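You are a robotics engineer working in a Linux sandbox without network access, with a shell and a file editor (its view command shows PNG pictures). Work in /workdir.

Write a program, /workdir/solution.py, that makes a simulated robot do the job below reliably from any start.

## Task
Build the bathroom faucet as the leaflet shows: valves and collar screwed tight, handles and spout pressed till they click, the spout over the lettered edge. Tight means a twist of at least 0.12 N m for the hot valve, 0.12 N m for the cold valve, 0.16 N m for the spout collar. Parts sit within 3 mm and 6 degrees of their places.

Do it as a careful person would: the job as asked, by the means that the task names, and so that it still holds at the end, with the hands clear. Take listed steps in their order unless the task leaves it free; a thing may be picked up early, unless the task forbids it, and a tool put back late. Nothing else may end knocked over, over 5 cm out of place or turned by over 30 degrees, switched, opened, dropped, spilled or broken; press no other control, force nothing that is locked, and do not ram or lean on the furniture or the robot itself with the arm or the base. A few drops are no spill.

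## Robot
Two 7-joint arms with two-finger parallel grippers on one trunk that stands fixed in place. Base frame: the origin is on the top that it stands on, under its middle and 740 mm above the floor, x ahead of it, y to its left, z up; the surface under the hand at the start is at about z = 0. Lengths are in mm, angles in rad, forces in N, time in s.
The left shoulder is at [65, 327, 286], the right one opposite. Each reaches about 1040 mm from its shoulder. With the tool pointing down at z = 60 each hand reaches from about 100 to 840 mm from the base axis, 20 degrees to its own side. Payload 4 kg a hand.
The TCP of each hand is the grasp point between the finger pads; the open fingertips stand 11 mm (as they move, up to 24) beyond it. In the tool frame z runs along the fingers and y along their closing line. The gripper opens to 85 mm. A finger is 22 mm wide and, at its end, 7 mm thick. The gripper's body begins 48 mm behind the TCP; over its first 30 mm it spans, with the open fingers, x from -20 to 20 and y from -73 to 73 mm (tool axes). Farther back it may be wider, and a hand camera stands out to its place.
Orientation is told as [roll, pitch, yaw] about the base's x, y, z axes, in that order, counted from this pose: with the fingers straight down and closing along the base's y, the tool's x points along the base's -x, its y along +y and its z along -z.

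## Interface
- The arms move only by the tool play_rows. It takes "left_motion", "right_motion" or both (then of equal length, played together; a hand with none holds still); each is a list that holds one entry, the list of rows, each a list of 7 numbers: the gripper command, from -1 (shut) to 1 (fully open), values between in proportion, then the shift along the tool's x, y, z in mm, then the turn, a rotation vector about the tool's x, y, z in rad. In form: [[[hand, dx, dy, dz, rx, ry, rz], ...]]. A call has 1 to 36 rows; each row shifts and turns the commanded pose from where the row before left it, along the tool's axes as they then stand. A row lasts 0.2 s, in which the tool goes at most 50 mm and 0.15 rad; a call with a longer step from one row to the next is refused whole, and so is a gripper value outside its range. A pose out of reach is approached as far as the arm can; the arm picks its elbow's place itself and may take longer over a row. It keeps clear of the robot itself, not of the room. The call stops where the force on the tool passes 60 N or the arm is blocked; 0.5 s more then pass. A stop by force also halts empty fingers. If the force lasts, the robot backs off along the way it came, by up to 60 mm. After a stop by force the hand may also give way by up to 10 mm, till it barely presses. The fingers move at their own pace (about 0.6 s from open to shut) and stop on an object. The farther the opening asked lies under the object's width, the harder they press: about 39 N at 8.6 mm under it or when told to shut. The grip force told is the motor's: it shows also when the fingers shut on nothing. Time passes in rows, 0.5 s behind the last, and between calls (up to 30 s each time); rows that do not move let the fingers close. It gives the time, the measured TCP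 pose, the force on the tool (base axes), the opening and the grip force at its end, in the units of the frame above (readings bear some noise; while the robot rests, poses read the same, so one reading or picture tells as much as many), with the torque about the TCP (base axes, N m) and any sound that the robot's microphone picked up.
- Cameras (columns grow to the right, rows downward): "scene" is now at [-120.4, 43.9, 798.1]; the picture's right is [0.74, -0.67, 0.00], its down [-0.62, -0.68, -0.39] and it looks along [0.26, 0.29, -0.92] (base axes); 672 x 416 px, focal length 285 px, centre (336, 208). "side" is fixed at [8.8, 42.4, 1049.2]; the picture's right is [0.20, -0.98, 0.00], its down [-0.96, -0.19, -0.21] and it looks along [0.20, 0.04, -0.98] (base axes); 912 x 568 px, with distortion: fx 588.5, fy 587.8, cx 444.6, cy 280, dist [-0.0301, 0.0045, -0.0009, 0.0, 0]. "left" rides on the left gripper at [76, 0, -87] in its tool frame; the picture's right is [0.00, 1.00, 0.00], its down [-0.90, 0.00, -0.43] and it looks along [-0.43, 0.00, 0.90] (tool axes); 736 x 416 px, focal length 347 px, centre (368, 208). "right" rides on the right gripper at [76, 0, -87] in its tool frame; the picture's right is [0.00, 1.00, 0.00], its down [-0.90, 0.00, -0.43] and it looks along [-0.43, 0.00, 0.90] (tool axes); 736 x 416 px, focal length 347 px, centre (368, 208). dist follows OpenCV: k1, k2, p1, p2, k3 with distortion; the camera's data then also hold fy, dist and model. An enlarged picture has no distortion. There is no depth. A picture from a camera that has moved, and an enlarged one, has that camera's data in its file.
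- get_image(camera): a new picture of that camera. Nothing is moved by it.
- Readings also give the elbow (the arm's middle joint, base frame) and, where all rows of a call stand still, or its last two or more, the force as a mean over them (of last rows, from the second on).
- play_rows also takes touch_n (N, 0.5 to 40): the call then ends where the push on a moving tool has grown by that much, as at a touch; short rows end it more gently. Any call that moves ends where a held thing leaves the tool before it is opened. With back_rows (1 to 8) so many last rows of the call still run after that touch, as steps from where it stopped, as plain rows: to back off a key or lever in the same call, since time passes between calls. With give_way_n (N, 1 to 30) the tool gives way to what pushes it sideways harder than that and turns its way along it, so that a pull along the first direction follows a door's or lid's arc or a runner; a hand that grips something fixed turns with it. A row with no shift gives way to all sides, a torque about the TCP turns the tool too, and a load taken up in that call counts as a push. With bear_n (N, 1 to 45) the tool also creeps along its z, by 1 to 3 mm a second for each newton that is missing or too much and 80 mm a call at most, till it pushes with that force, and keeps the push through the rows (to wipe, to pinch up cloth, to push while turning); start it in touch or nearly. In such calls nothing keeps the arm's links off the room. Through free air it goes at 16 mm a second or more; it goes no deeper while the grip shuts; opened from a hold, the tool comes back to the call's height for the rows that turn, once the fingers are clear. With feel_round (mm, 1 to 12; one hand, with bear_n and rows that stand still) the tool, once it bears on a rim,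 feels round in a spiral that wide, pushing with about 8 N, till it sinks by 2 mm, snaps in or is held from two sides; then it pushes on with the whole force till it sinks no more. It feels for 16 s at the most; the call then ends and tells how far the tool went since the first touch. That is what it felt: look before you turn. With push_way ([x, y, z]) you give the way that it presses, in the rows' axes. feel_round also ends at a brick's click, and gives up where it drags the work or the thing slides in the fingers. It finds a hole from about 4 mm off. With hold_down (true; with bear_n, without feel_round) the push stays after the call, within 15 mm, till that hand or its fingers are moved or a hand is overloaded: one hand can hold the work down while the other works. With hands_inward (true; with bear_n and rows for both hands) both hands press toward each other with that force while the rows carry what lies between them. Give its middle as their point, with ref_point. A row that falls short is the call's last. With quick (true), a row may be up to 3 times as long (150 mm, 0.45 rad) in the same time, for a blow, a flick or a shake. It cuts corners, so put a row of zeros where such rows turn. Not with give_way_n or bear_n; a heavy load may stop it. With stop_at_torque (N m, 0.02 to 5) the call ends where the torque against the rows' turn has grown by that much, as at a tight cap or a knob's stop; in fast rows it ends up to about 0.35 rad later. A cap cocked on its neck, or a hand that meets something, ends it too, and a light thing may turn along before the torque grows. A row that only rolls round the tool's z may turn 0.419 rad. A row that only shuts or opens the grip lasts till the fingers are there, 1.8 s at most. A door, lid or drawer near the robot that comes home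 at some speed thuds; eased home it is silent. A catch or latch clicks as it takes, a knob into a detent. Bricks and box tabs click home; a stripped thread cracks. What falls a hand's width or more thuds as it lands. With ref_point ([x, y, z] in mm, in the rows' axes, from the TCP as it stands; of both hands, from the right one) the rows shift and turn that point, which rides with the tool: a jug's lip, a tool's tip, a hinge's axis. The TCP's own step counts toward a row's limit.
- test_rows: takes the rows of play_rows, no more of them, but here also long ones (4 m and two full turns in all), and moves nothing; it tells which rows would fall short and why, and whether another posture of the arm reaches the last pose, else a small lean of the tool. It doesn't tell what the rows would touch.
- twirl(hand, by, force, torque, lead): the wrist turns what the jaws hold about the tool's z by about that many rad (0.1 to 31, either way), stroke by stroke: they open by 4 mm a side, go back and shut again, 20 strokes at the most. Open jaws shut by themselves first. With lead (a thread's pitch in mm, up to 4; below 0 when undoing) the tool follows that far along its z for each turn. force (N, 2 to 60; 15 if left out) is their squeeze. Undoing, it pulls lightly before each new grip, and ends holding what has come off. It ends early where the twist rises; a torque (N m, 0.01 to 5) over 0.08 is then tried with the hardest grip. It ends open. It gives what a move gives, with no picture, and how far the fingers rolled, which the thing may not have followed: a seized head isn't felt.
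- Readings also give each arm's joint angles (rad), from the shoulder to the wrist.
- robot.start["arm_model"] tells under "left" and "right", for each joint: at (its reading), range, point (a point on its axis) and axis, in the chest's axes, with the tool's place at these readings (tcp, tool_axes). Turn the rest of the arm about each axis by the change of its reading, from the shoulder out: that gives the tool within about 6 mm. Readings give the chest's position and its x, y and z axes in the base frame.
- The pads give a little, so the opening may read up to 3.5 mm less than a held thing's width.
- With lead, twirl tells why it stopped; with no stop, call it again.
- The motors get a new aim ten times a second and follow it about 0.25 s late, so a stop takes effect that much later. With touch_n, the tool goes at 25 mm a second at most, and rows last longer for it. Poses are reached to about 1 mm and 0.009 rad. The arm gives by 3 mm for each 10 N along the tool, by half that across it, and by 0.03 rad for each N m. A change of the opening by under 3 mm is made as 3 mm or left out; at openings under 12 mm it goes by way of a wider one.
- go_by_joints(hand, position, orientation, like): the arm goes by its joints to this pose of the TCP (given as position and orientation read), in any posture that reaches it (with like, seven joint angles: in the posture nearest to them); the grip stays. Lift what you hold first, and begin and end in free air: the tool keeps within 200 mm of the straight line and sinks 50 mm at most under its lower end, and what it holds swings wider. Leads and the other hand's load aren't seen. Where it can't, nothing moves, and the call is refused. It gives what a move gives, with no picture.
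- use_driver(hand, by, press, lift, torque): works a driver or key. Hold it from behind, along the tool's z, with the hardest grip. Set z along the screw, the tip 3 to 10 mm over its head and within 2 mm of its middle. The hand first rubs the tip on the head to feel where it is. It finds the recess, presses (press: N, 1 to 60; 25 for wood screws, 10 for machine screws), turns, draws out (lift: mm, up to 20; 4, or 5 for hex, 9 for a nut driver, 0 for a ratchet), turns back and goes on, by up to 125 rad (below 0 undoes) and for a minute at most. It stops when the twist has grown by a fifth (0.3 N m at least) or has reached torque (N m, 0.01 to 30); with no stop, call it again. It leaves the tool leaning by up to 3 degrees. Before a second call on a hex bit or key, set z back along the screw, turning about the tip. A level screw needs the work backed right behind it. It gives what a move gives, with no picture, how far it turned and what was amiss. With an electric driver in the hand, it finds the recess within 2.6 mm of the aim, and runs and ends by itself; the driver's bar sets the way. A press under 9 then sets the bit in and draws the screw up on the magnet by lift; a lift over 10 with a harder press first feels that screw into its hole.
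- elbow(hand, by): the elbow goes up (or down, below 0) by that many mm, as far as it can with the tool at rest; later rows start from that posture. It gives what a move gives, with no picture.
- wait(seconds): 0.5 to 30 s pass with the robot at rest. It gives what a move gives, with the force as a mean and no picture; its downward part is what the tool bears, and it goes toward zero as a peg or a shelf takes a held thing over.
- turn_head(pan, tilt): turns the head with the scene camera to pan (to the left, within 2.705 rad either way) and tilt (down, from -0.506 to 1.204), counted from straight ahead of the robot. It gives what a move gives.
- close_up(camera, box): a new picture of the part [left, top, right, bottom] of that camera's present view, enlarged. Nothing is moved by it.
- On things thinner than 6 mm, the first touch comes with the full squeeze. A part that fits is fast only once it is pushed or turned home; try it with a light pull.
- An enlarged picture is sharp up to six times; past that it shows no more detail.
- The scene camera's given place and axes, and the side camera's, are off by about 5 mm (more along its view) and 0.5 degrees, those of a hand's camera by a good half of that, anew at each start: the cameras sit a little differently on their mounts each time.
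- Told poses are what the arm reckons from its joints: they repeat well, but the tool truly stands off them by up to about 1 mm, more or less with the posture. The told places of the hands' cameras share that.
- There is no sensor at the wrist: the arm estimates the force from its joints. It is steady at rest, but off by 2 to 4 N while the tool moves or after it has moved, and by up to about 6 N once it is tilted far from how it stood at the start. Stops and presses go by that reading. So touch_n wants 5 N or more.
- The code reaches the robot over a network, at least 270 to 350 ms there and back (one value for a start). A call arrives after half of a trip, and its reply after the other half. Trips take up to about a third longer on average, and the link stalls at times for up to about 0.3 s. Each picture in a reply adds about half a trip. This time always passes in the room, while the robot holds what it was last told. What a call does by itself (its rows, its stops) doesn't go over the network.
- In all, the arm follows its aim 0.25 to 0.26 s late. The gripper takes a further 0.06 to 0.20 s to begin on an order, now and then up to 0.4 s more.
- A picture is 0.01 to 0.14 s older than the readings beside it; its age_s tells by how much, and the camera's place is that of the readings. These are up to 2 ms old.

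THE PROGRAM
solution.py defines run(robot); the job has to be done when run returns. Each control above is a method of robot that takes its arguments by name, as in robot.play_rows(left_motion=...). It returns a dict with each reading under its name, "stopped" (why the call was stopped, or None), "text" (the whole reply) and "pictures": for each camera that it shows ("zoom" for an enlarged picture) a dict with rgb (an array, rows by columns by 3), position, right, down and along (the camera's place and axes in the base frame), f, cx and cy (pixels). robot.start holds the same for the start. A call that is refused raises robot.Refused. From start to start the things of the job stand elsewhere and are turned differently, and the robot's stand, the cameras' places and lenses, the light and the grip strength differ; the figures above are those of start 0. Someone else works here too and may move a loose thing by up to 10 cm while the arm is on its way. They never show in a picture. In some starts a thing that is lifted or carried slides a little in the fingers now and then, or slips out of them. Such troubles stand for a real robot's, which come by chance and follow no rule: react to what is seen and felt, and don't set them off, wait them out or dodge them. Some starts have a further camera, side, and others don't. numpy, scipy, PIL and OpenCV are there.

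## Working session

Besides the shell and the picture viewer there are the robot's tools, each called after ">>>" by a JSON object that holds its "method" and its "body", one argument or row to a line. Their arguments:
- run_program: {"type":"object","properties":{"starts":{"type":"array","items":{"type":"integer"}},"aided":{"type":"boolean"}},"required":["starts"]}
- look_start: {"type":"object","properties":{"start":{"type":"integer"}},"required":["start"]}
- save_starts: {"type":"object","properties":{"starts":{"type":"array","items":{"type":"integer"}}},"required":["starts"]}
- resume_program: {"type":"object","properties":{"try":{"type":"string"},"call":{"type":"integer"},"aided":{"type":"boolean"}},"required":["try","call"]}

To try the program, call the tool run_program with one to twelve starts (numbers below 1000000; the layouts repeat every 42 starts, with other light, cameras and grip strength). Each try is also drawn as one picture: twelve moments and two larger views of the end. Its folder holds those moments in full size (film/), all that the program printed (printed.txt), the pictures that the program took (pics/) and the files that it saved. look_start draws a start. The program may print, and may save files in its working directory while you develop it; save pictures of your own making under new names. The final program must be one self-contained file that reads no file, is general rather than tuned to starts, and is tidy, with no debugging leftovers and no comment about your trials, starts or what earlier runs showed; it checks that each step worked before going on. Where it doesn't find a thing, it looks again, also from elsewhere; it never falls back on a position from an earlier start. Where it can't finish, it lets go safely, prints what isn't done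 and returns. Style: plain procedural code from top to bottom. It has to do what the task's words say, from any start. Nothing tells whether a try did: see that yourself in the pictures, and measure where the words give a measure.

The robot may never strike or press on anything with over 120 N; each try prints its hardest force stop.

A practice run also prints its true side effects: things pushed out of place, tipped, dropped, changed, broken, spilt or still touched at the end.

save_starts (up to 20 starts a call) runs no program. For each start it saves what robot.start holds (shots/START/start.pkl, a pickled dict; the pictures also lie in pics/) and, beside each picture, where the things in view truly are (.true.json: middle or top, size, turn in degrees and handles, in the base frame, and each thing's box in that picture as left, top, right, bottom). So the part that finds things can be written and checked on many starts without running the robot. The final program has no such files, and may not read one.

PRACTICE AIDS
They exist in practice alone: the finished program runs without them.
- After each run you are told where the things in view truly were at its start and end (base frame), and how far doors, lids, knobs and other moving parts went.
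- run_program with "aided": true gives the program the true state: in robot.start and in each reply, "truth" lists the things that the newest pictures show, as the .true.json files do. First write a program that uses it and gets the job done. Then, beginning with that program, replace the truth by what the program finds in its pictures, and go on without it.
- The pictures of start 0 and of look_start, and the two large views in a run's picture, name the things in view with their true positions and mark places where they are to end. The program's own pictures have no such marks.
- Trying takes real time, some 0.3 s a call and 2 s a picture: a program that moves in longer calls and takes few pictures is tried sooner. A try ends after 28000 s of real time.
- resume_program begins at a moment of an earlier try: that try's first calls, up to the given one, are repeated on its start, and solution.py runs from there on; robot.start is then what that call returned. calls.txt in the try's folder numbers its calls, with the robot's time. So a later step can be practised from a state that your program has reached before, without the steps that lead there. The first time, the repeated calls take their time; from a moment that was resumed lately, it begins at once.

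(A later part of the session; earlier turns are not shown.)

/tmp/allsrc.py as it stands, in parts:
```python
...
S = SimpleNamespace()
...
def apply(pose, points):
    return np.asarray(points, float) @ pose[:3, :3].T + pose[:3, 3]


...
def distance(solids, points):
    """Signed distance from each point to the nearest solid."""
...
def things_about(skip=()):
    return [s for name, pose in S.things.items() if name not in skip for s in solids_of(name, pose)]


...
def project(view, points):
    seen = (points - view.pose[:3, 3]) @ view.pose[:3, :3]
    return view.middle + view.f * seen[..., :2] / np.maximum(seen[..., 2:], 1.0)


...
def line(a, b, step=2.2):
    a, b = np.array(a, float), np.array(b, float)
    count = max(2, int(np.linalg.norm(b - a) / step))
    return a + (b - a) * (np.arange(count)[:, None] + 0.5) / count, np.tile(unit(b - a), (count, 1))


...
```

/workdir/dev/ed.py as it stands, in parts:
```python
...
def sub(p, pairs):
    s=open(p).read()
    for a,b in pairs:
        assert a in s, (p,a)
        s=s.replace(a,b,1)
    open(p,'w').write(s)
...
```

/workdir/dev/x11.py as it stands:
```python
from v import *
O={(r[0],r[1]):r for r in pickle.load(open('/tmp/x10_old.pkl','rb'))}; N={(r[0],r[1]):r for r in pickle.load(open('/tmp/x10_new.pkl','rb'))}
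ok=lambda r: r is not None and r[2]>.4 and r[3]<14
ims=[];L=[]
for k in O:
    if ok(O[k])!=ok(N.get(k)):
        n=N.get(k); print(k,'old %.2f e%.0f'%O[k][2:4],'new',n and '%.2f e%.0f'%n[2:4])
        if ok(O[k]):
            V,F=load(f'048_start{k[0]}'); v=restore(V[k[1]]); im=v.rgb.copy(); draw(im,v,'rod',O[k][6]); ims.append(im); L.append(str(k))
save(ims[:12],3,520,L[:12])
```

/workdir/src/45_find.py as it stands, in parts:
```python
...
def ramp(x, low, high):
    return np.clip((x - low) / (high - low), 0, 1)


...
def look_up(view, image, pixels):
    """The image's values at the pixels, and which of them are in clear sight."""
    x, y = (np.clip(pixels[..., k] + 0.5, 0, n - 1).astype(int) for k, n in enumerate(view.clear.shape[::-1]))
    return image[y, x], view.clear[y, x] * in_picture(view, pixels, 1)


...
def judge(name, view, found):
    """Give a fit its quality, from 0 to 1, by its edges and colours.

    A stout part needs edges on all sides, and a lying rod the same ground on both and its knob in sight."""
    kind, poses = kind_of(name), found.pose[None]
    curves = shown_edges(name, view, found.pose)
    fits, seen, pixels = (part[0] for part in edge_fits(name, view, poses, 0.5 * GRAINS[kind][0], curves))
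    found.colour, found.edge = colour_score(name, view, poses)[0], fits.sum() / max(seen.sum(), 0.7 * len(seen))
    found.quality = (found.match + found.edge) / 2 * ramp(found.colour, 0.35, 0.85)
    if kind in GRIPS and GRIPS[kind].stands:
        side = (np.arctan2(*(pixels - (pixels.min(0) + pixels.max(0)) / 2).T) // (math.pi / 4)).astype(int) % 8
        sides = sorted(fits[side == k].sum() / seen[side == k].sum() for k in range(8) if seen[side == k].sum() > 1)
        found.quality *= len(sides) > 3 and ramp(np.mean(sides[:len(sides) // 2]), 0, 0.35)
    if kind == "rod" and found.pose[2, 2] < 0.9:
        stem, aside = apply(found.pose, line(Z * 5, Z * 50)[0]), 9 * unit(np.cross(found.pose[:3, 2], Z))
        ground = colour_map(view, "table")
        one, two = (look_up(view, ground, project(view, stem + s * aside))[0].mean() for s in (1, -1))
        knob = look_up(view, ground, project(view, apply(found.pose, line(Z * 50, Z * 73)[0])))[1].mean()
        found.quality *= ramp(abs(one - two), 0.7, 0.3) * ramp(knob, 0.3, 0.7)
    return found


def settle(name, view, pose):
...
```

View /workdir/view/a.png

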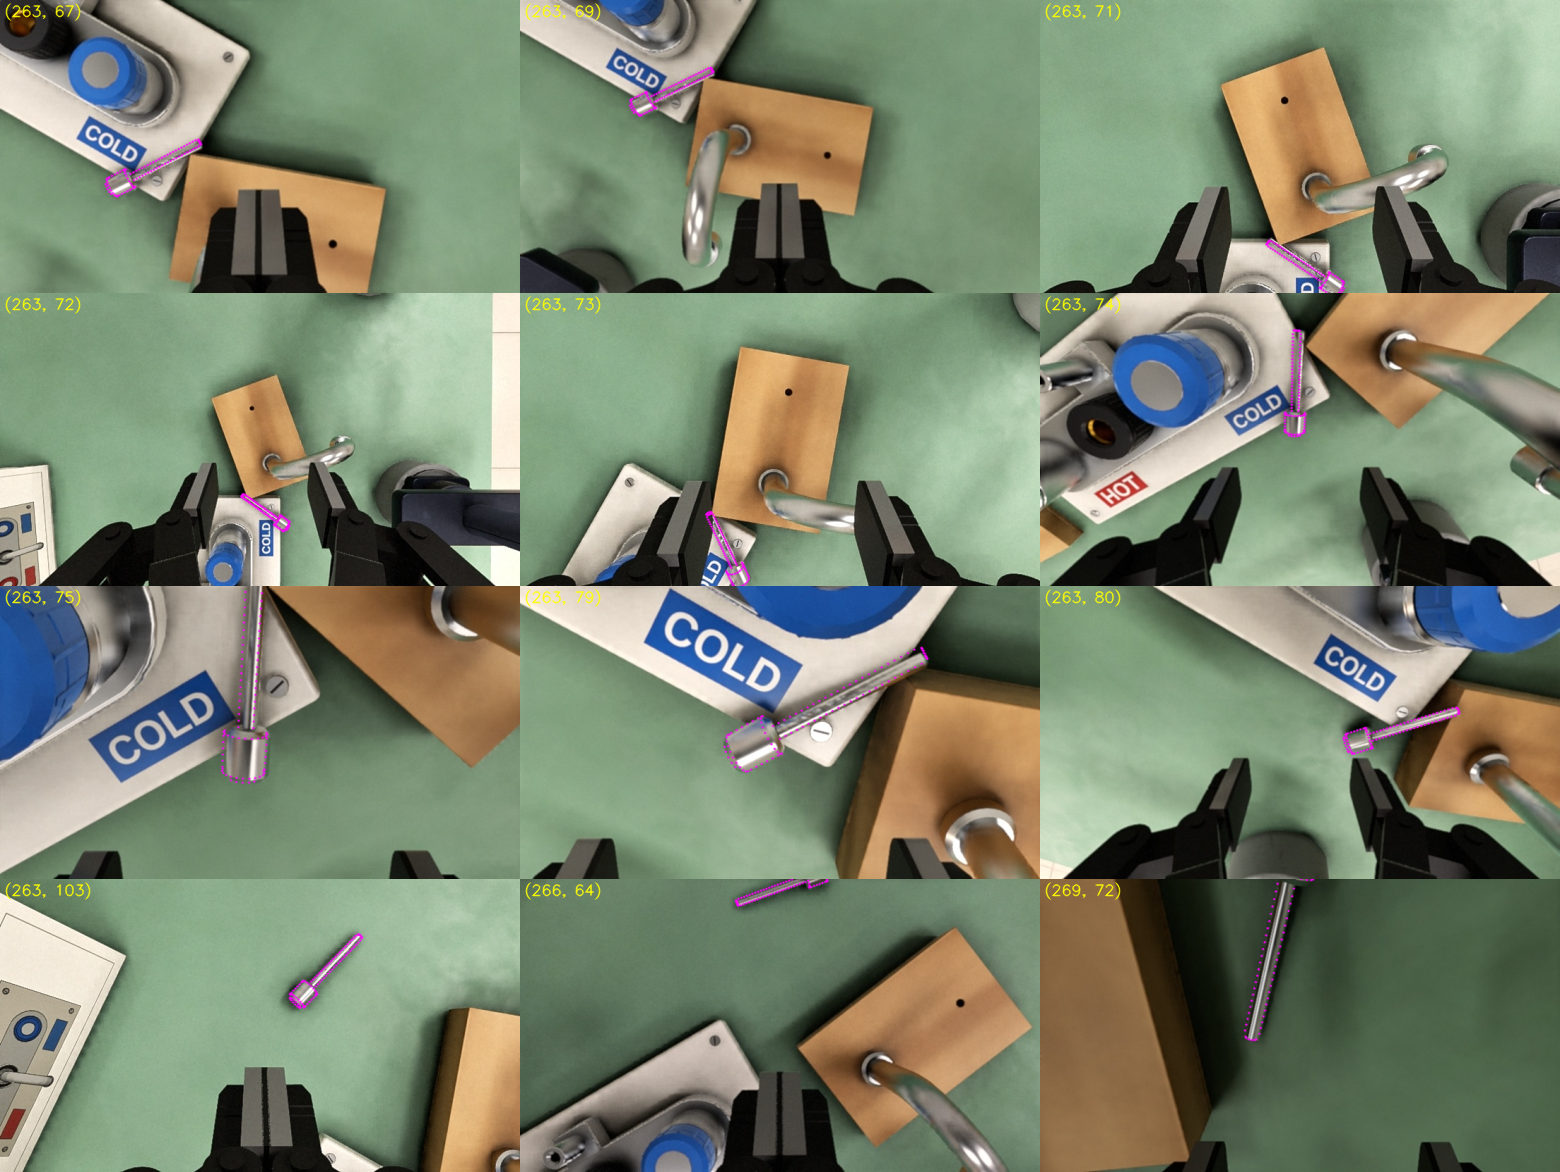

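```bash
cd /workdir/dev; python3 - <<'E'
from ed import *
sub('src/45_find.py',[('''        knob = look_up(view, ground, project(view, apply(found.pose, line(Z * 50, Z * 73)[0])))[1].mean()
        found.quality *= ramp(abs(one - two), 0.7, 0.3) * ramp(knob, 0.3, 0.7)
''','''        found.quality *= ramp(abs(one - two), 0.7, 0.3)
    elif kind == "rod" and name in S.toppled:
        found.quality -= 0.15 * (distance(things_about([name]), apply(found.pose, [8 * Z]))[0] > 0)
'''),('''    A stout part needs edges on all sides, and a lying rod the same ground on both and its knob in sight."""''','''    A stout part needs edges on all sides, a lying rod the same ground on both, and a rod on end a clear lead."""''')])
E
OMP_NUM_THREADS=1 timeout 560 python3 x10.py; python3 x11.py
```

```text
new 182 time 2.6
 true>.4 76 false>.4 [(269, 144, 0.45, 0.1), (269, 147, 0.43, 0.1), (269, 153, 0.41, 0.1)]
(260, 75) old 0.54 e51 new 0.52 e1
(263, 70) old 0.32 e3 new 0.55 e1
(263, 73) old 0.45 e10 new 0.34 e2
(263, 75) old 0.54 e2 new 0.35 e3
(263, 76) old 0.44 e42 new 0.61 e2
(269, 105) old 0.45 e43 new 0.50 e5
(269, 138) old 0.58 e3 new 0.36 e16
(275, 80) old 0.56 e48 new 0.56 e2
(278, 70) old 0.42 e600 new 0.52 e2
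(281, 115) old 0.42 e92 new 0.51 e2
(281, 121) old 0.49 e40 new 0.57 e2
```

```bash
cd /workdir/dev; python3 final.py; cp /workdir/solution.py /tmp/solution_049.py; wc /workdir/solution.py; diff /tmp/solution_047.py /tmp/solution_049.py
```

```text
unused top: []
rare S attrs ['posts', 'head']
2053 lines
 2053 13318 97528 /workdir/solution.py
980c980
<     best = np.argsort(-fits)[:12000]
---
>     best = np.argsort(-fits)[:None if name in S.toppled else 12000]
1034c1034
<     A stout part needs edges on all sides, and a lying rod the same ground on both."""
---
>     A stout part needs edges on all sides, a lying rod the same ground on both, and a rod on end a clear lead."""
1048a1049,1050
>     elif kind == "rod" and name in S.toppled:
>         found.quality -= 0.15 * (distance(things_about([name]), apply(found.pose, [8 * Z]))[0] > 0)
1089,1090c1091,1092
<         labels, slabs = (placed(S.things["plate"], solids) for solids in (LABELS, SOLIDS["plate"][:3]))
<         cover_up(view, view.hiding + tall + labels, slabs + labels + tall[:1])
---
>         labels, plate = placed(S.things["plate"], LABELS), solids_of("plate", S.things["plate"])
>         cover_up(view, view.hiding + tall + labels + plate[2:] * (name == "rod"), plate[:3] + labels + tall[:1])
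1098c1100
<         over = distance(slabs, middle_of(name, poses) * (1, 1, 0)) < 15
---
>         over = distance(plate[:1], middle_of(name, poses) * (1, 1, 0)) < 15
1118a1121,1122
>     if name in S.toppled:
>         free &= (distance(things_about([*PARTS, "wall"]), core) > 0) | (poses[:, 2, 2] > 0.9)
1397a1402,1413
> def notice_leaflet(view, least):
>     """Note where the leaflet is; its foot is put where the table's green ends, as its printed frame misleads."""
>     if not notice("leaflet", view, least=least):
>         return False
>     steps = np.arange(-45, 10, 1.5)
>     points = apply(S.things["leaflet"], [[(x, y, 0) for y in range(-190, 191, 20)] for x in steps])
>     green, seen = look_up(view, colour_map(view, "table"), project(view, points))
>     bare = steps[(green * seen).sum(1) > 0.5 * seen.sum(1)]
>     S.things["leaflet"] = S.things["leaflet"] @ frame(X * (min(bare.max(), 0) if len(bare) else 0))
>     return True
> 
> 
1408c1424
<                 notice("leaflet", view)
---
>                 notice_leaflet(view, SURE)
1542c1558
<         if notice("leaflet", wide, least=0.45):
---
>         if notice_leaflet(wide, 0.45):
```

>>> {"method": "run_program", "body": {
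  "starts": [297,298,335,301,304,307,310,313,316,319,324,331]
}}

```text
start 297: the program ran to its end; ended at 1287 s after 601 calls; force stops 0; side effects: none; picture: runs/049_start297/film.png
truly, at the start (base frame, mm): valve cover middle [141.0, 129.0, 19.0], turned -169.0 degrees; valve cover middle [221.0, 76.0, 19.0], turned 176.0 degrees; plug rod middle [658.0, -24.0, 41.0], turned -22.0 degrees; hot valve middle [271.0, -180.0, 12.0], turned -2.0 degrees; hot faucet handle middle [381.0, 131.0, 13.0], turned 160.0 degrees; cold valve middle [65.0, 105.0, 12.0], turned -32.0 degrees; cold faucet handle middle [741.0, -164.0, 13.0], turned -138.0 degrees; spout collar middle [137.0, -15.0, 13.0], turned 57.0 degrees; faucet spout middle [575.0, -29.0, 80.0], turned -22.0 degrees; leaflet middle [446.0, 295.0, 133.0], turned -7.0 degrees; spout block middle [621.0, -9.0, 17.0], turned -22.0 degrees
truly, at the end (base frame, mm): valve cover middle [446.0, -48.0, 57.0], turned 145.0 degrees; valve cover middle [295.0, -48.0, 57.0], turned 146.0 degrees; plug rod middle [370.0, -10.0, 74.0], turned -15.0 degrees; hot valve middle [295.0, -48.0, 66.0], turned 34.0 degrees; hot faucet handle middle [295.0, -48.0, 90.0], turned 146.0 degrees; cold valve middle [445.0, -48.0, 66.0], turned -148.0 degrees; cold faucet handle middle [445.0, -48.0, 90.0], turned -122.0 degrees; spout collar middle [370.0, -48.0, 52.0], turned 88.0 degrees; faucet spout middle [370.0, -82.0, 111.0], turned 0.0 degrees
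The faucet is built.

start 298: the program ran to its end; ended at 1083 s after 390 calls; force stops 0; side effects: none; picture: runs/049_start298/film.png
truly, at the start (base frame, mm): valve cover middle [435.0, 84.0, 19.0], turned 12.0 degrees; valve cover middle [193.0, 123.0, 19.0], turned 151.0 degrees; plug rod middle [762.0, -9.0, 41.0], turned -18.0 degrees; hot valve middle [591.0, 108.0, 12.0], turned -64.0 degrees; hot faucet handle middle [447.0, -189.0, 13.0], turned -56.0 degrees; cold valve middle [221.0, 42.0, 12.0], turned -2.0 degrees; cold faucet handle middle [737.0, -193.0, 13.0], turned -73.0 degrees; spout collar middle [372.0, -179.0, 13.0], turned -160.0 degrees; faucet spout middle [679.0, -20.0, 80.0], turned -18.0 degrees; leaflet middle [578.0, 264.0, 133.0], turned 4.0 degrees; valve block middle [235.0, -88.0, 10.0], turned 0.0 degrees
truly, at the end (base frame, mm): valve cover middle [395.0, -48.0, 57.0], turned 12.0 degrees; valve cover middle [544.0, -48.0, 57.0], turned 106.0 degrees; plug rod middle [470.0, -10.0, 74.0], turned -2.0 degrees; hot valve middle [395.0, -48.0, 66.0], turned -134.0 degrees; hot faucet handle middle [395.0, -48.0, 90.0], turned -25.0 degrees; cold valve middle [545.0, -48.0, 66.0], turned 1.0 degrees; cold faucet handle middle [545.0, -48.0, 90.0], turned -58.0 degrees; spout collar middle [470.0, -48.0, 52.0], turned -147.0 degrees; faucet spout middle [470.0, -82.0, 111.0], turned 0.0 degrees
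The faucet is built.

start 335: the program ran to its end; ended at 1088 s after 406 calls; force stops 0; side effects: none; picture: runs/049_start335/film.png
truly, at the start (base frame, mm): valve cover middle [466.0, -139.0, 19.0], turned -35.0 degrees; valve cover middle [355.0, -221.0, 19.0], turned -154.0 degrees; plug rod middle [720.0, -36.0, 41.0], turned 24.0 degrees; hot valve middle [479.0, 79.0, 12.0], turned 123.0 degrees; hot faucet handle middle [585.0, 65.0, 13.0], turned 87.0 degrees; cold valve middle [319.0, -72.0, 12.0], turned -161.0 degrees; cold faucet handle middle [789.0, -226.0, 13.0], turned -83.0 degrees; spout collar middle [270.0, -189.0, 13.0], turned -6.0 degrees; faucet spout middle [665.0, -99.0, 80.0], turned 24.0 degrees; leaflet middle [446.0, 291.0, 133.0], turned 1.0 degrees; valve block middle [235.0, -88.0, 10.0], turned 0.0 degrees; spout block middle [683.0, -53.0, 17.0], turned 24.0 degrees
truly, at the end (base frame, mm): valve cover middle [395.0, -48.0, 57.0], turned -5.0 degrees; valve cover middle [545.0, -48.0, 57.0], turned -139.0 degrees; plug rod middle [470.0, -10.0, 74.0], turned 39.0 degrees; hot valve middle [395.0, -48.0, 66.0], turned 122.0 degrees; hot faucet handle middle [395.0, -48.0, 90.0], turned 102.0 degrees; cold valve middle [545.0, -48.0, 66.0], turned 105.0 degrees; cold faucet handle middle [545.0, -48.0, 90.0], turned -53.0 degrees; spout collar middle [470.0, -48.0, 52.0], turned 25.0 degrees; faucet spout middle [470.0, -82.0, 111.0], turned 0.0 degrees
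The faucet is built.

start 301: the program ran to its end; ended at 1172 s after 423 calls; force stops 0; side effects: none; picture: runs/049_start301/film.png
truly, at the start (base frame, mm): valve cover middle [409.0, 234.0, 19.0], turned 23.0 degrees; valve cover middle [479.0, -38.0, 19.0], turned 165.0 degrees; plug rod middle [316.0, -217.0, 41.0], turned -107.0 degrees; hot valve middle [419.0, 154.0, 12.0], turned 33.0 degrees; hot faucet handle middle [155.0, -54.0, 13.0], turned 164.0 degrees; cold valve middle [374.0, 52.0, 19.0], turned -88.0 degrees; cold faucet handle middle [208.0, 155.0, 13.0], turned -168.0 degrees; spout collar middle [152.0, 373.0, 13.0], turned 66.0 degrees; faucet spout middle [304.0, -135.0, 80.0], turned -107.0 degrees; leaflet middle [643.0, 113.0, 133.0], turned -96.0 degrees; valve block middle [262.0, 315.0, 10.0], turned -90.0 degrees; spout block middle [328.0, -179.0, 17.0], turned -107.0 degrees
truly, at the end (base frame, mm): valve cover middle [302.0, 5.0, 57.0], turned 24.0 degrees; valve cover middle [302.0, 155.0, 57.0], turned -164.0 degrees; plug rod middle [340.0, 80.0, 74.0], turned -105.0 degrees; hot valve middle [302.0, 155.0, 66.0], turned 90.0 degrees; hot faucet handle middle [302.0, 155.0, 90.0], turned 150.0 degrees; cold valve middle [302.0, 5.0, 66.0], turned -54.0 degrees; cold faucet handle middle [302.0, 5.0, 90.0], turned 179.0 degrees; spout collar middle [302.0, 80.0, 52.0], turned 54.0 degrees; faucet spout middle [268.0, 80.0, 111.0], turned -90.0 degrees
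The faucet is built.

start 304: the program ran to its end; ended at 1071 s after 395 calls; force stops 0; side effects: none; picture: runs/049_start304/film.png
truly, at the start (base frame, mm): valve cover middle [377.0, 236.0, 19.0], turned -59.0 degrees; valve cover middle [436.0, 74.0, 19.0], turned -23.0 degrees; plug rod middle [387.0, -192.0, 41.0], turned -64.0 degrees; hot valve middle [395.0, 385.0, 12.0], turned 166.0 degrees; hot faucet handle middle [240.0, -254.0, 13.0], turned -98.0 degrees; cold valve middle [217.0, -20.0, 12.0], turned 35.0 degrees; cold faucet handle middle [480.0, 5.0, 13.0], turned -120.0 degrees; spout collar middle [168.0, 186.0, 13.0], turned 170.0 degrees; faucet spout middle [322.0, -140.0, 80.0], turned -64.0 degrees; leaflet middle [661.0, 82.0, 133.0], turned -90.0 degrees; spout block middle [370.0, -156.0, 17.0], turned -64.0 degrees; valve block middle [262.0, 315.0, 10.0], turned -90.0 degrees
truly, at the end (base frame, mm): valve cover middle [302.0, 5.0, 57.0], turned -120.0 degrees; valve cover middle [303.0, 154.0, 57.0], turned -8.0 degrees; plug rod middle [340.0, 80.0, 74.0], turned -20.0 degrees; hot valve middle [302.0, 155.0, 66.0], turned -165.0 degrees; hot faucet handle middle [302.0, 155.0, 90.0], turned -53.0 degrees; cold valve middle [302.0, 5.0, 66.0], turned 136.0 degrees; cold faucet handle middle [302.0, 5.0, 90.0], turned -105.0 degrees; spout collar middle [302.0, 80.0, 52.0], turned 156.0 degrees; faucet spout middle [268.0, 80.0, 111.0], turned -91.0 degrees
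The faucet is built.

start 307: the program ran to its end; ended at 999 s after 365 calls; force stops 0; side effects: none; picture: runs/049_start307/film.png
truly, at the start (base frame, mm): valve cover middle [143.0, 228.0, 19.0], turned -43.0 degrees; valve cover middle [345.0, 269.0, 19.0], turned 135.0 degrees; plug rod middle [379.0, -289.0, 41.0], turned -72.0 degrees; hot valve middle [417.0, 59.0, 12.0], turned 10.0 degrees; hot faucet handle middle [163.0, 3.0, 13.0], turned -118.0 degrees; cold valve middle [397.0, 161.0, 12.0], turned 122.0 degrees; cold faucet handle middle [123.0, -151.0, 13.0], turned 117.0 degrees; spout collar middle [414.0, -126.0, 13.0], turned 50.0 degrees; faucet spout middle [322.0, -228.0, 80.0], turned -72.0 degrees; leaflet middle [641.0, 71.0, 133.0], turned -95.0 degrees; spout block middle [367.0, -251.0, 17.0], turned -72.0 degrees
truly, at the end (base frame, mm): valve cover middle [302.0, 54.0, 57.0], turned -72.0 degrees; valve cover middle [302.0, -94.0, 57.0], turned 121.0 degrees; plug rod middle [340.0, -21.0, 74.0], turned -12.0 degrees; hot valve middle [302.0, 55.0, 66.0], turned 61.0 degrees; hot faucet handle middle [302.0, 55.0, 90.0], turned -133.0 degrees; cold valve middle [302.0, -95.0, 66.0], turned 104.0 degrees; cold faucet handle middle [302.0, -95.0, 90.0], turned 132.0 degrees; spout collar middle [302.0, -20.0, 52.0], turned 35.0 degrees; faucet spout middle [268.0, -20.0, 111.0], turned -90.0 degrees
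The faucet is built.

start 310: the program ran to its end; ended at 1146 s after 428 calls; force stops 0; side effects: none; picture: runs/049_start310/film.png
truly, at the start (base frame, mm): valve cover middle [313.0, 617.0, 19.0], turned 121.0 degrees; valve cover middle [432.0, 448.0, 19.0], turned 79.0 degrees; plug rod middle [413.0, 21.0, 41.0], turned -105.0 degrees; hot valve middle [172.0, 280.0, 12.0], turned -83.0 degrees; hot faucet handle middle [314.0, 12.0, 13.0], turned 177.0 degrees; cold valve middle [180.0, 368.0, 12.0], turned -157.0 degrees; cold faucet handle middle [208.0, 7.0, 13.0], turned -93.0 degrees; spout collar middle [358.0, 512.0, 13.0], turned -91.0 degrees; faucet spout middle [397.0, 103.0, 80.0], turned -105.0 degrees; spout block middle [423.0, 60.0, 17.0], turned -105.0 degrees; valve block middle [262.0, 465.0, 10.0], turned -90.0 degrees; leaflet middle [623.0, 174.0, 133.0], turned -84.0 degrees
truly, at the end (base frame, mm): valve cover middle [302.0, 155.0, 57.0], turned 16.0 degrees; valve cover middle [303.0, 305.0, 57.0], turned 63.0 degrees; plug rod middle [340.0, 230.0, 74.0], turned -89.0 degrees; hot valve middle [302.0, 305.0, 66.0], turned -74.0 degrees; hot faucet handle middle [302.0, 305.0, 90.0], turned -167.0 degrees; cold valve middle [302.0, 155.0, 66.0], turned 90.0 degrees; cold faucet handle middle [302.0, 155.0, 90.0], turned -93.0 degrees; spout collar middle [302.0, 230.0, 52.0], turned 176.0 degrees; faucet spout middle [268.0, 230.0, 111.0], turned -91.0 degrees
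The faucet is built.

start 313: the program ran to its end; ended at 1210 s after 437 calls; force stops 0; side effects: none; picture: runs/049_start313/film.png
truly, at the start (base frame, mm): valve cover middle [425.0, 412.0, 19.0], turned 55.0 degrees; valve cover middle [419.0, 300.0, 19.0], turned 157.0 degrees; plug rod middle [353.0, -60.0, 41.0], turned -110.0 degrees; hot valve middle [88.0, 212.0, 12.0], turned -130.0 degrees; hot faucet handle middle [388.0, 193.0, 13.0], turned 22.0 degrees; cold valve middle [187.0, 252.0, 12.0], turned -85.0 degrees; cold faucet handle middle [485.0, -47.0, 13.0], turned 68.0 degrees; spout collar middle [395.0, 498.0, 13.0], turned -134.0 degrees; faucet spout middle [345.0, 23.0, 80.0], turned -110.0 degrees; spout block middle [367.0, -22.0, 17.0], turned -110.0 degrees; leaflet middle [644.0, 266.0, 133.0], turned -95.0 degrees; valve block middle [262.0, 465.0, 10.0], turned -90.0 degrees
truly, at the end (base frame, mm): valve cover middle [302.0, 305.0, 57.0], turned 25.0 degrees; valve cover middle [302.0, 155.0, 57.0], turned 127.0 degrees; plug rod middle [340.0, 230.0, 74.0], turned -80.0 degrees; hot valve middle [302.0, 305.0, 66.0], turned -162.0 degrees; hot faucet handle middle [302.0, 305.0, 90.0], turned 7.0 degrees; cold valve middle [302.0, 155.0, 66.0], turned 92.0 degrees; cold faucet handle middle [302.0, 155.0, 90.0], turned 98.0 degrees; spout collar middle [302.0, 230.0, 52.0], turned 135.0 degrees; faucet spout middle [268.0, 230.0, 111.0], turned -90.0 degrees
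The faucet is built.

start 316: the program ran to its end; ended at 3920 s after 1067 calls; force stops 0; side effects: none; picture: runs/049_start316/film.png
truly, at the start (base frame, mm): valve cover middle [293.0, 441.0, 19.0], turned -44.0 degrees; valve cover middle [347.0, 551.0, 19.0], turned -65.0 degrees; plug rod middle [260.0, -87.0, 41.0], turned -98.0 degrees; hot valve middle [350.0, 190.0, 12.0], turned 18.0 degrees; hot faucet handle middle [135.0, 26.0, 13.0], turned -102.0 degrees; cold valve middle [283.0, 159.0, 12.0], turned -178.0 degrees; cold faucet handle middle [368.0, 28.0, 13.0], turned 102.0 degrees; spout collar middle [297.0, 295.0, 13.0], turned -54.0 degrees; faucet spout middle [235.0, -8.0, 80.0], turned -98.0 degrees; leaflet middle [537.0, 236.0, 133.0], turned -86.0 degrees; spout block middle [266.0, -47.0, 17.0], turned -98.0 degrees; valve block middle [162.0, 465.0, 10.0], turned -90.0 degrees
truly, at the end (base frame, mm): valve cover middle [201.0, 305.0, 57.0], turned -30.0 degrees; valve cover middle [202.0, 155.0, 57.0], turned -140.0 degrees; plug rod middle [254.0, 226.0, 53.0], turned -74.0 degrees; hot valve middle [202.0, 305.0, 66.0], turned -150.0 degrees; hot faucet handle middle [202.0, 305.0, 90.0], turned 123.0 degrees; cold valve middle [202.0, 155.0, 66.0], turned -119.0 degrees; cold faucet handle middle [202.0, 155.0, 90.0], turned 132.0 degrees; spout collar middle [202.0, 230.0, 52.0], turned -67.0 degrees; faucet spout middle [235.0, -15.0, 79.0], turned -82.0 degrees
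Stopped: the rod could not be fitted (the rod is not to be found). Not done: rod, spout.

start 319: the program ran to its end; ended at 1099 s after 406 calls; force stops 0; side effects: none; picture: runs/049_start319/film.png
truly, at the start (base frame, mm): valve cover middle [418.0, 122.0, 19.0], turned 77.0 degrees; valve cover middle [435.0, 410.0, 19.0], turned 121.0 degrees; plug rod middle [288.0, -62.0, 41.0], turned -81.0 degrees; hot valve middle [338.0, 452.0, 12.0], turned 153.0 degrees; hot faucet handle middle [76.0, 132.0, 13.0], turned 132.0 degrees; cold valve middle [387.0, 296.0, 12.0], turned 10.0 degrees; cold faucet handle middle [309.0, -146.0, 13.0], turned -48.0 degrees; spout collar middle [532.0, 450.0, 13.0], turned -61.0 degrees; faucet spout middle [241.0, 7.0, 80.0], turned -81.0 degrees; leaflet middle [618.0, 140.0, 133.0], turned -101.0 degrees; spout block middle [281.0, -22.0, 17.0], turned -81.0 degrees; valve block middle [262.0, 465.0, 10.0], turned -90.0 degrees
truly, at the end (base frame, mm): valve cover middle [303.0, 156.0, 57.0], turned 92.0 degrees; valve cover middle [302.0, 305.0, 57.0], turned 107.0 degrees; plug rod middle [340.0, 230.0, 74.0], turned -64.0 degrees; hot valve middle [302.0, 305.0, 66.0], turned -104.0 degrees; hot faucet handle middle [302.0, 305.0, 90.0], turned 117.0 degrees; cold valve middle [302.0, 155.0, 66.0], turned -135.0 degrees; cold faucet handle middle [302.0, 155.0, 90.0], turned -18.0 degrees; spout collar middle [302.0, 230.0, 52.0], turned -120.0 degrees; faucet spout middle [268.0, 231.0, 111.0], turned -91.0 degrees
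The faucet is built.

start 324: the program ran to its end; ended at 1182 s after 446 calls; force stops 0; side effects: none; picture: runs/049_start324/film.png
truly, at the start (base frame, mm): valve cover middle [385.0, 369.0, 19.0], turned -60.0 degrees; valve cover middle [56.0, 130.0, 19.0], turned 74.0 degrees; plug rod middle [337.0, -334.0, 41.0], turned -98.0 degrees; hot valve middle [522.0, 158.0, 12.0], turned 11.0 degrees; hot faucet handle middle [234.0, -176.0, 13.0], turned -4.0 degrees; cold valve middle [219.0, 41.0, 12.0], turned 146.0 degrees; cold faucet handle middle [104.0, -225.0, 13.0], turned -11.0 degrees; spout collar middle [140.0, 63.0, 13.0], turned -62.0 degrees; faucet spout middle [312.0, -255.0, 80.0], turned -98.0 degrees; leaflet middle [608.0, -134.0, 133.0], turned -80.0 degrees; spout block middle [343.0, -294.0, 17.0], turned -98.0 degrees
truly, at the end (base frame, mm): valve cover middle [302.0, -95.0, 57.0], turned -120.0 degrees; valve cover middle [302.0, 55.0, 57.0], turned 45.0 degrees; plug rod middle [340.0, -20.0, 74.0], turned -53.0 degrees; hot valve middle [302.0, 55.0, 66.0], turned -119.0 degrees; hot faucet handle middle [302.0, 55.0, 90.0], turned -19.0 degrees; cold valve middle [302.0, -95.0, 66.0], turned -29.0 degrees; cold faucet handle middle [302.0, -95.0, 90.0], turned -12.0 degrees; spout collar middle [302.0, -20.0, 52.0], turned -90.0 degrees; faucet spout middle [268.0, -20.0, 111.0], turned -91.0 degrees
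The faucet is built.

start 331: the program ran to its end; ended at 1177 s after 432 calls; force stops 0; side effects: none; picture: runs/049_start331/film.png
truly, at the start (base frame, mm): valve cover middle [382.0, 492.0, 19.0], turned 12.0 degrees; valve cover middle [276.0, 600.0, 19.0], turned -33.0 degrees; plug rod middle [428.0, -17.0, 41.0], turned -63.0 degrees; hot valve middle [147.0, 500.0, 12.0], turned 135.0 degrees; hot faucet handle middle [476.0, -122.0, 13.0], turned 75.0 degrees; cold valve middle [356.0, 397.0, 12.0], turned -72.0 degrees; cold faucet handle middle [416.0, 313.0, 13.0], turned 82.0 degrees; spout collar middle [162.0, 371.0, 13.0], turned -58.0 degrees; faucet spout middle [362.0, 33.0, 80.0], turned -63.0 degrees; spout block middle [410.0, 18.0, 17.0], turned -63.0 degrees; valve block middle [262.0, 465.0, 10.0], turned -90.0 degrees; leaflet middle [638.0, 154.0, 133.0], turned -95.0 degrees
truly, at the end (base frame, mm): valve cover middle [301.0, 305.0, 57.0], turned -33.0 degrees; valve cover middle [303.0, 155.0, 57.0], turned -109.0 degrees; plug rod middle [340.0, 230.0, 74.0], turned -33.0 degrees; hot valve middle [302.0, 305.0, 66.0], turned -75.0 degrees; hot faucet handle middle [302.0, 305.0, 90.0], turned 111.0 degrees; cold valve middle [302.0, 155.0, 66.0], turned 91.0 degrees; cold faucet handle middle [302.0, 155.0, 90.0], turned 51.0 degrees; spout collar middle [302.0, 230.0, 52.0], turned 136.0 degrees; faucet spout middle [268.0, 230.0, 111.0], turned -90.0 degrees
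The faucet is built.
```

```bash
cd /workdir; cmp solution.py /tmp/solution_049.py && echo same; cat runs/049_start316/printed.txt | head -50; ls runs/049_start316 runs/049_start316/pics | head -40; ls runs/049_start316/pics | wc -l; sed -n 1,5p runs/049_start316/calls.txt | cut -c1-200
```

```text
same
Stopped: the rod could not be fitted (the rod is not to be found). Not done: rod, spout.
runs/049_start316:
calls.txt
film
film.png
pics
printed.txt
solution.py

runs/049_start316/pics:
000_left.json
000_left.png
000_right.json
000_right.png
000_scene.json
000_scene.png
000_side.json
000_side.png
001_scene.json
001_scene.png
002_zoom.json
002_zoom.png
008_scene.json
008_scene.png
009_zoom.json
009_zoom.png
012_scene.json
012_scene.png
013_zoom.json
013_zoom.png
018_zoom.json
018_zoom.png
020_zoom.json
020_zoom.png
023_zoom.json
023_zoom.png
025_zoom.json
025_zoom.png
034_zoom.json
034_zoom.png
037_zoom.json
772
1 0.3 s get_image
2 2.3 s close_up
3 9.9 s go_by_joints
4 13.3 s go_by_joints
5 15.0 s turn_head
```

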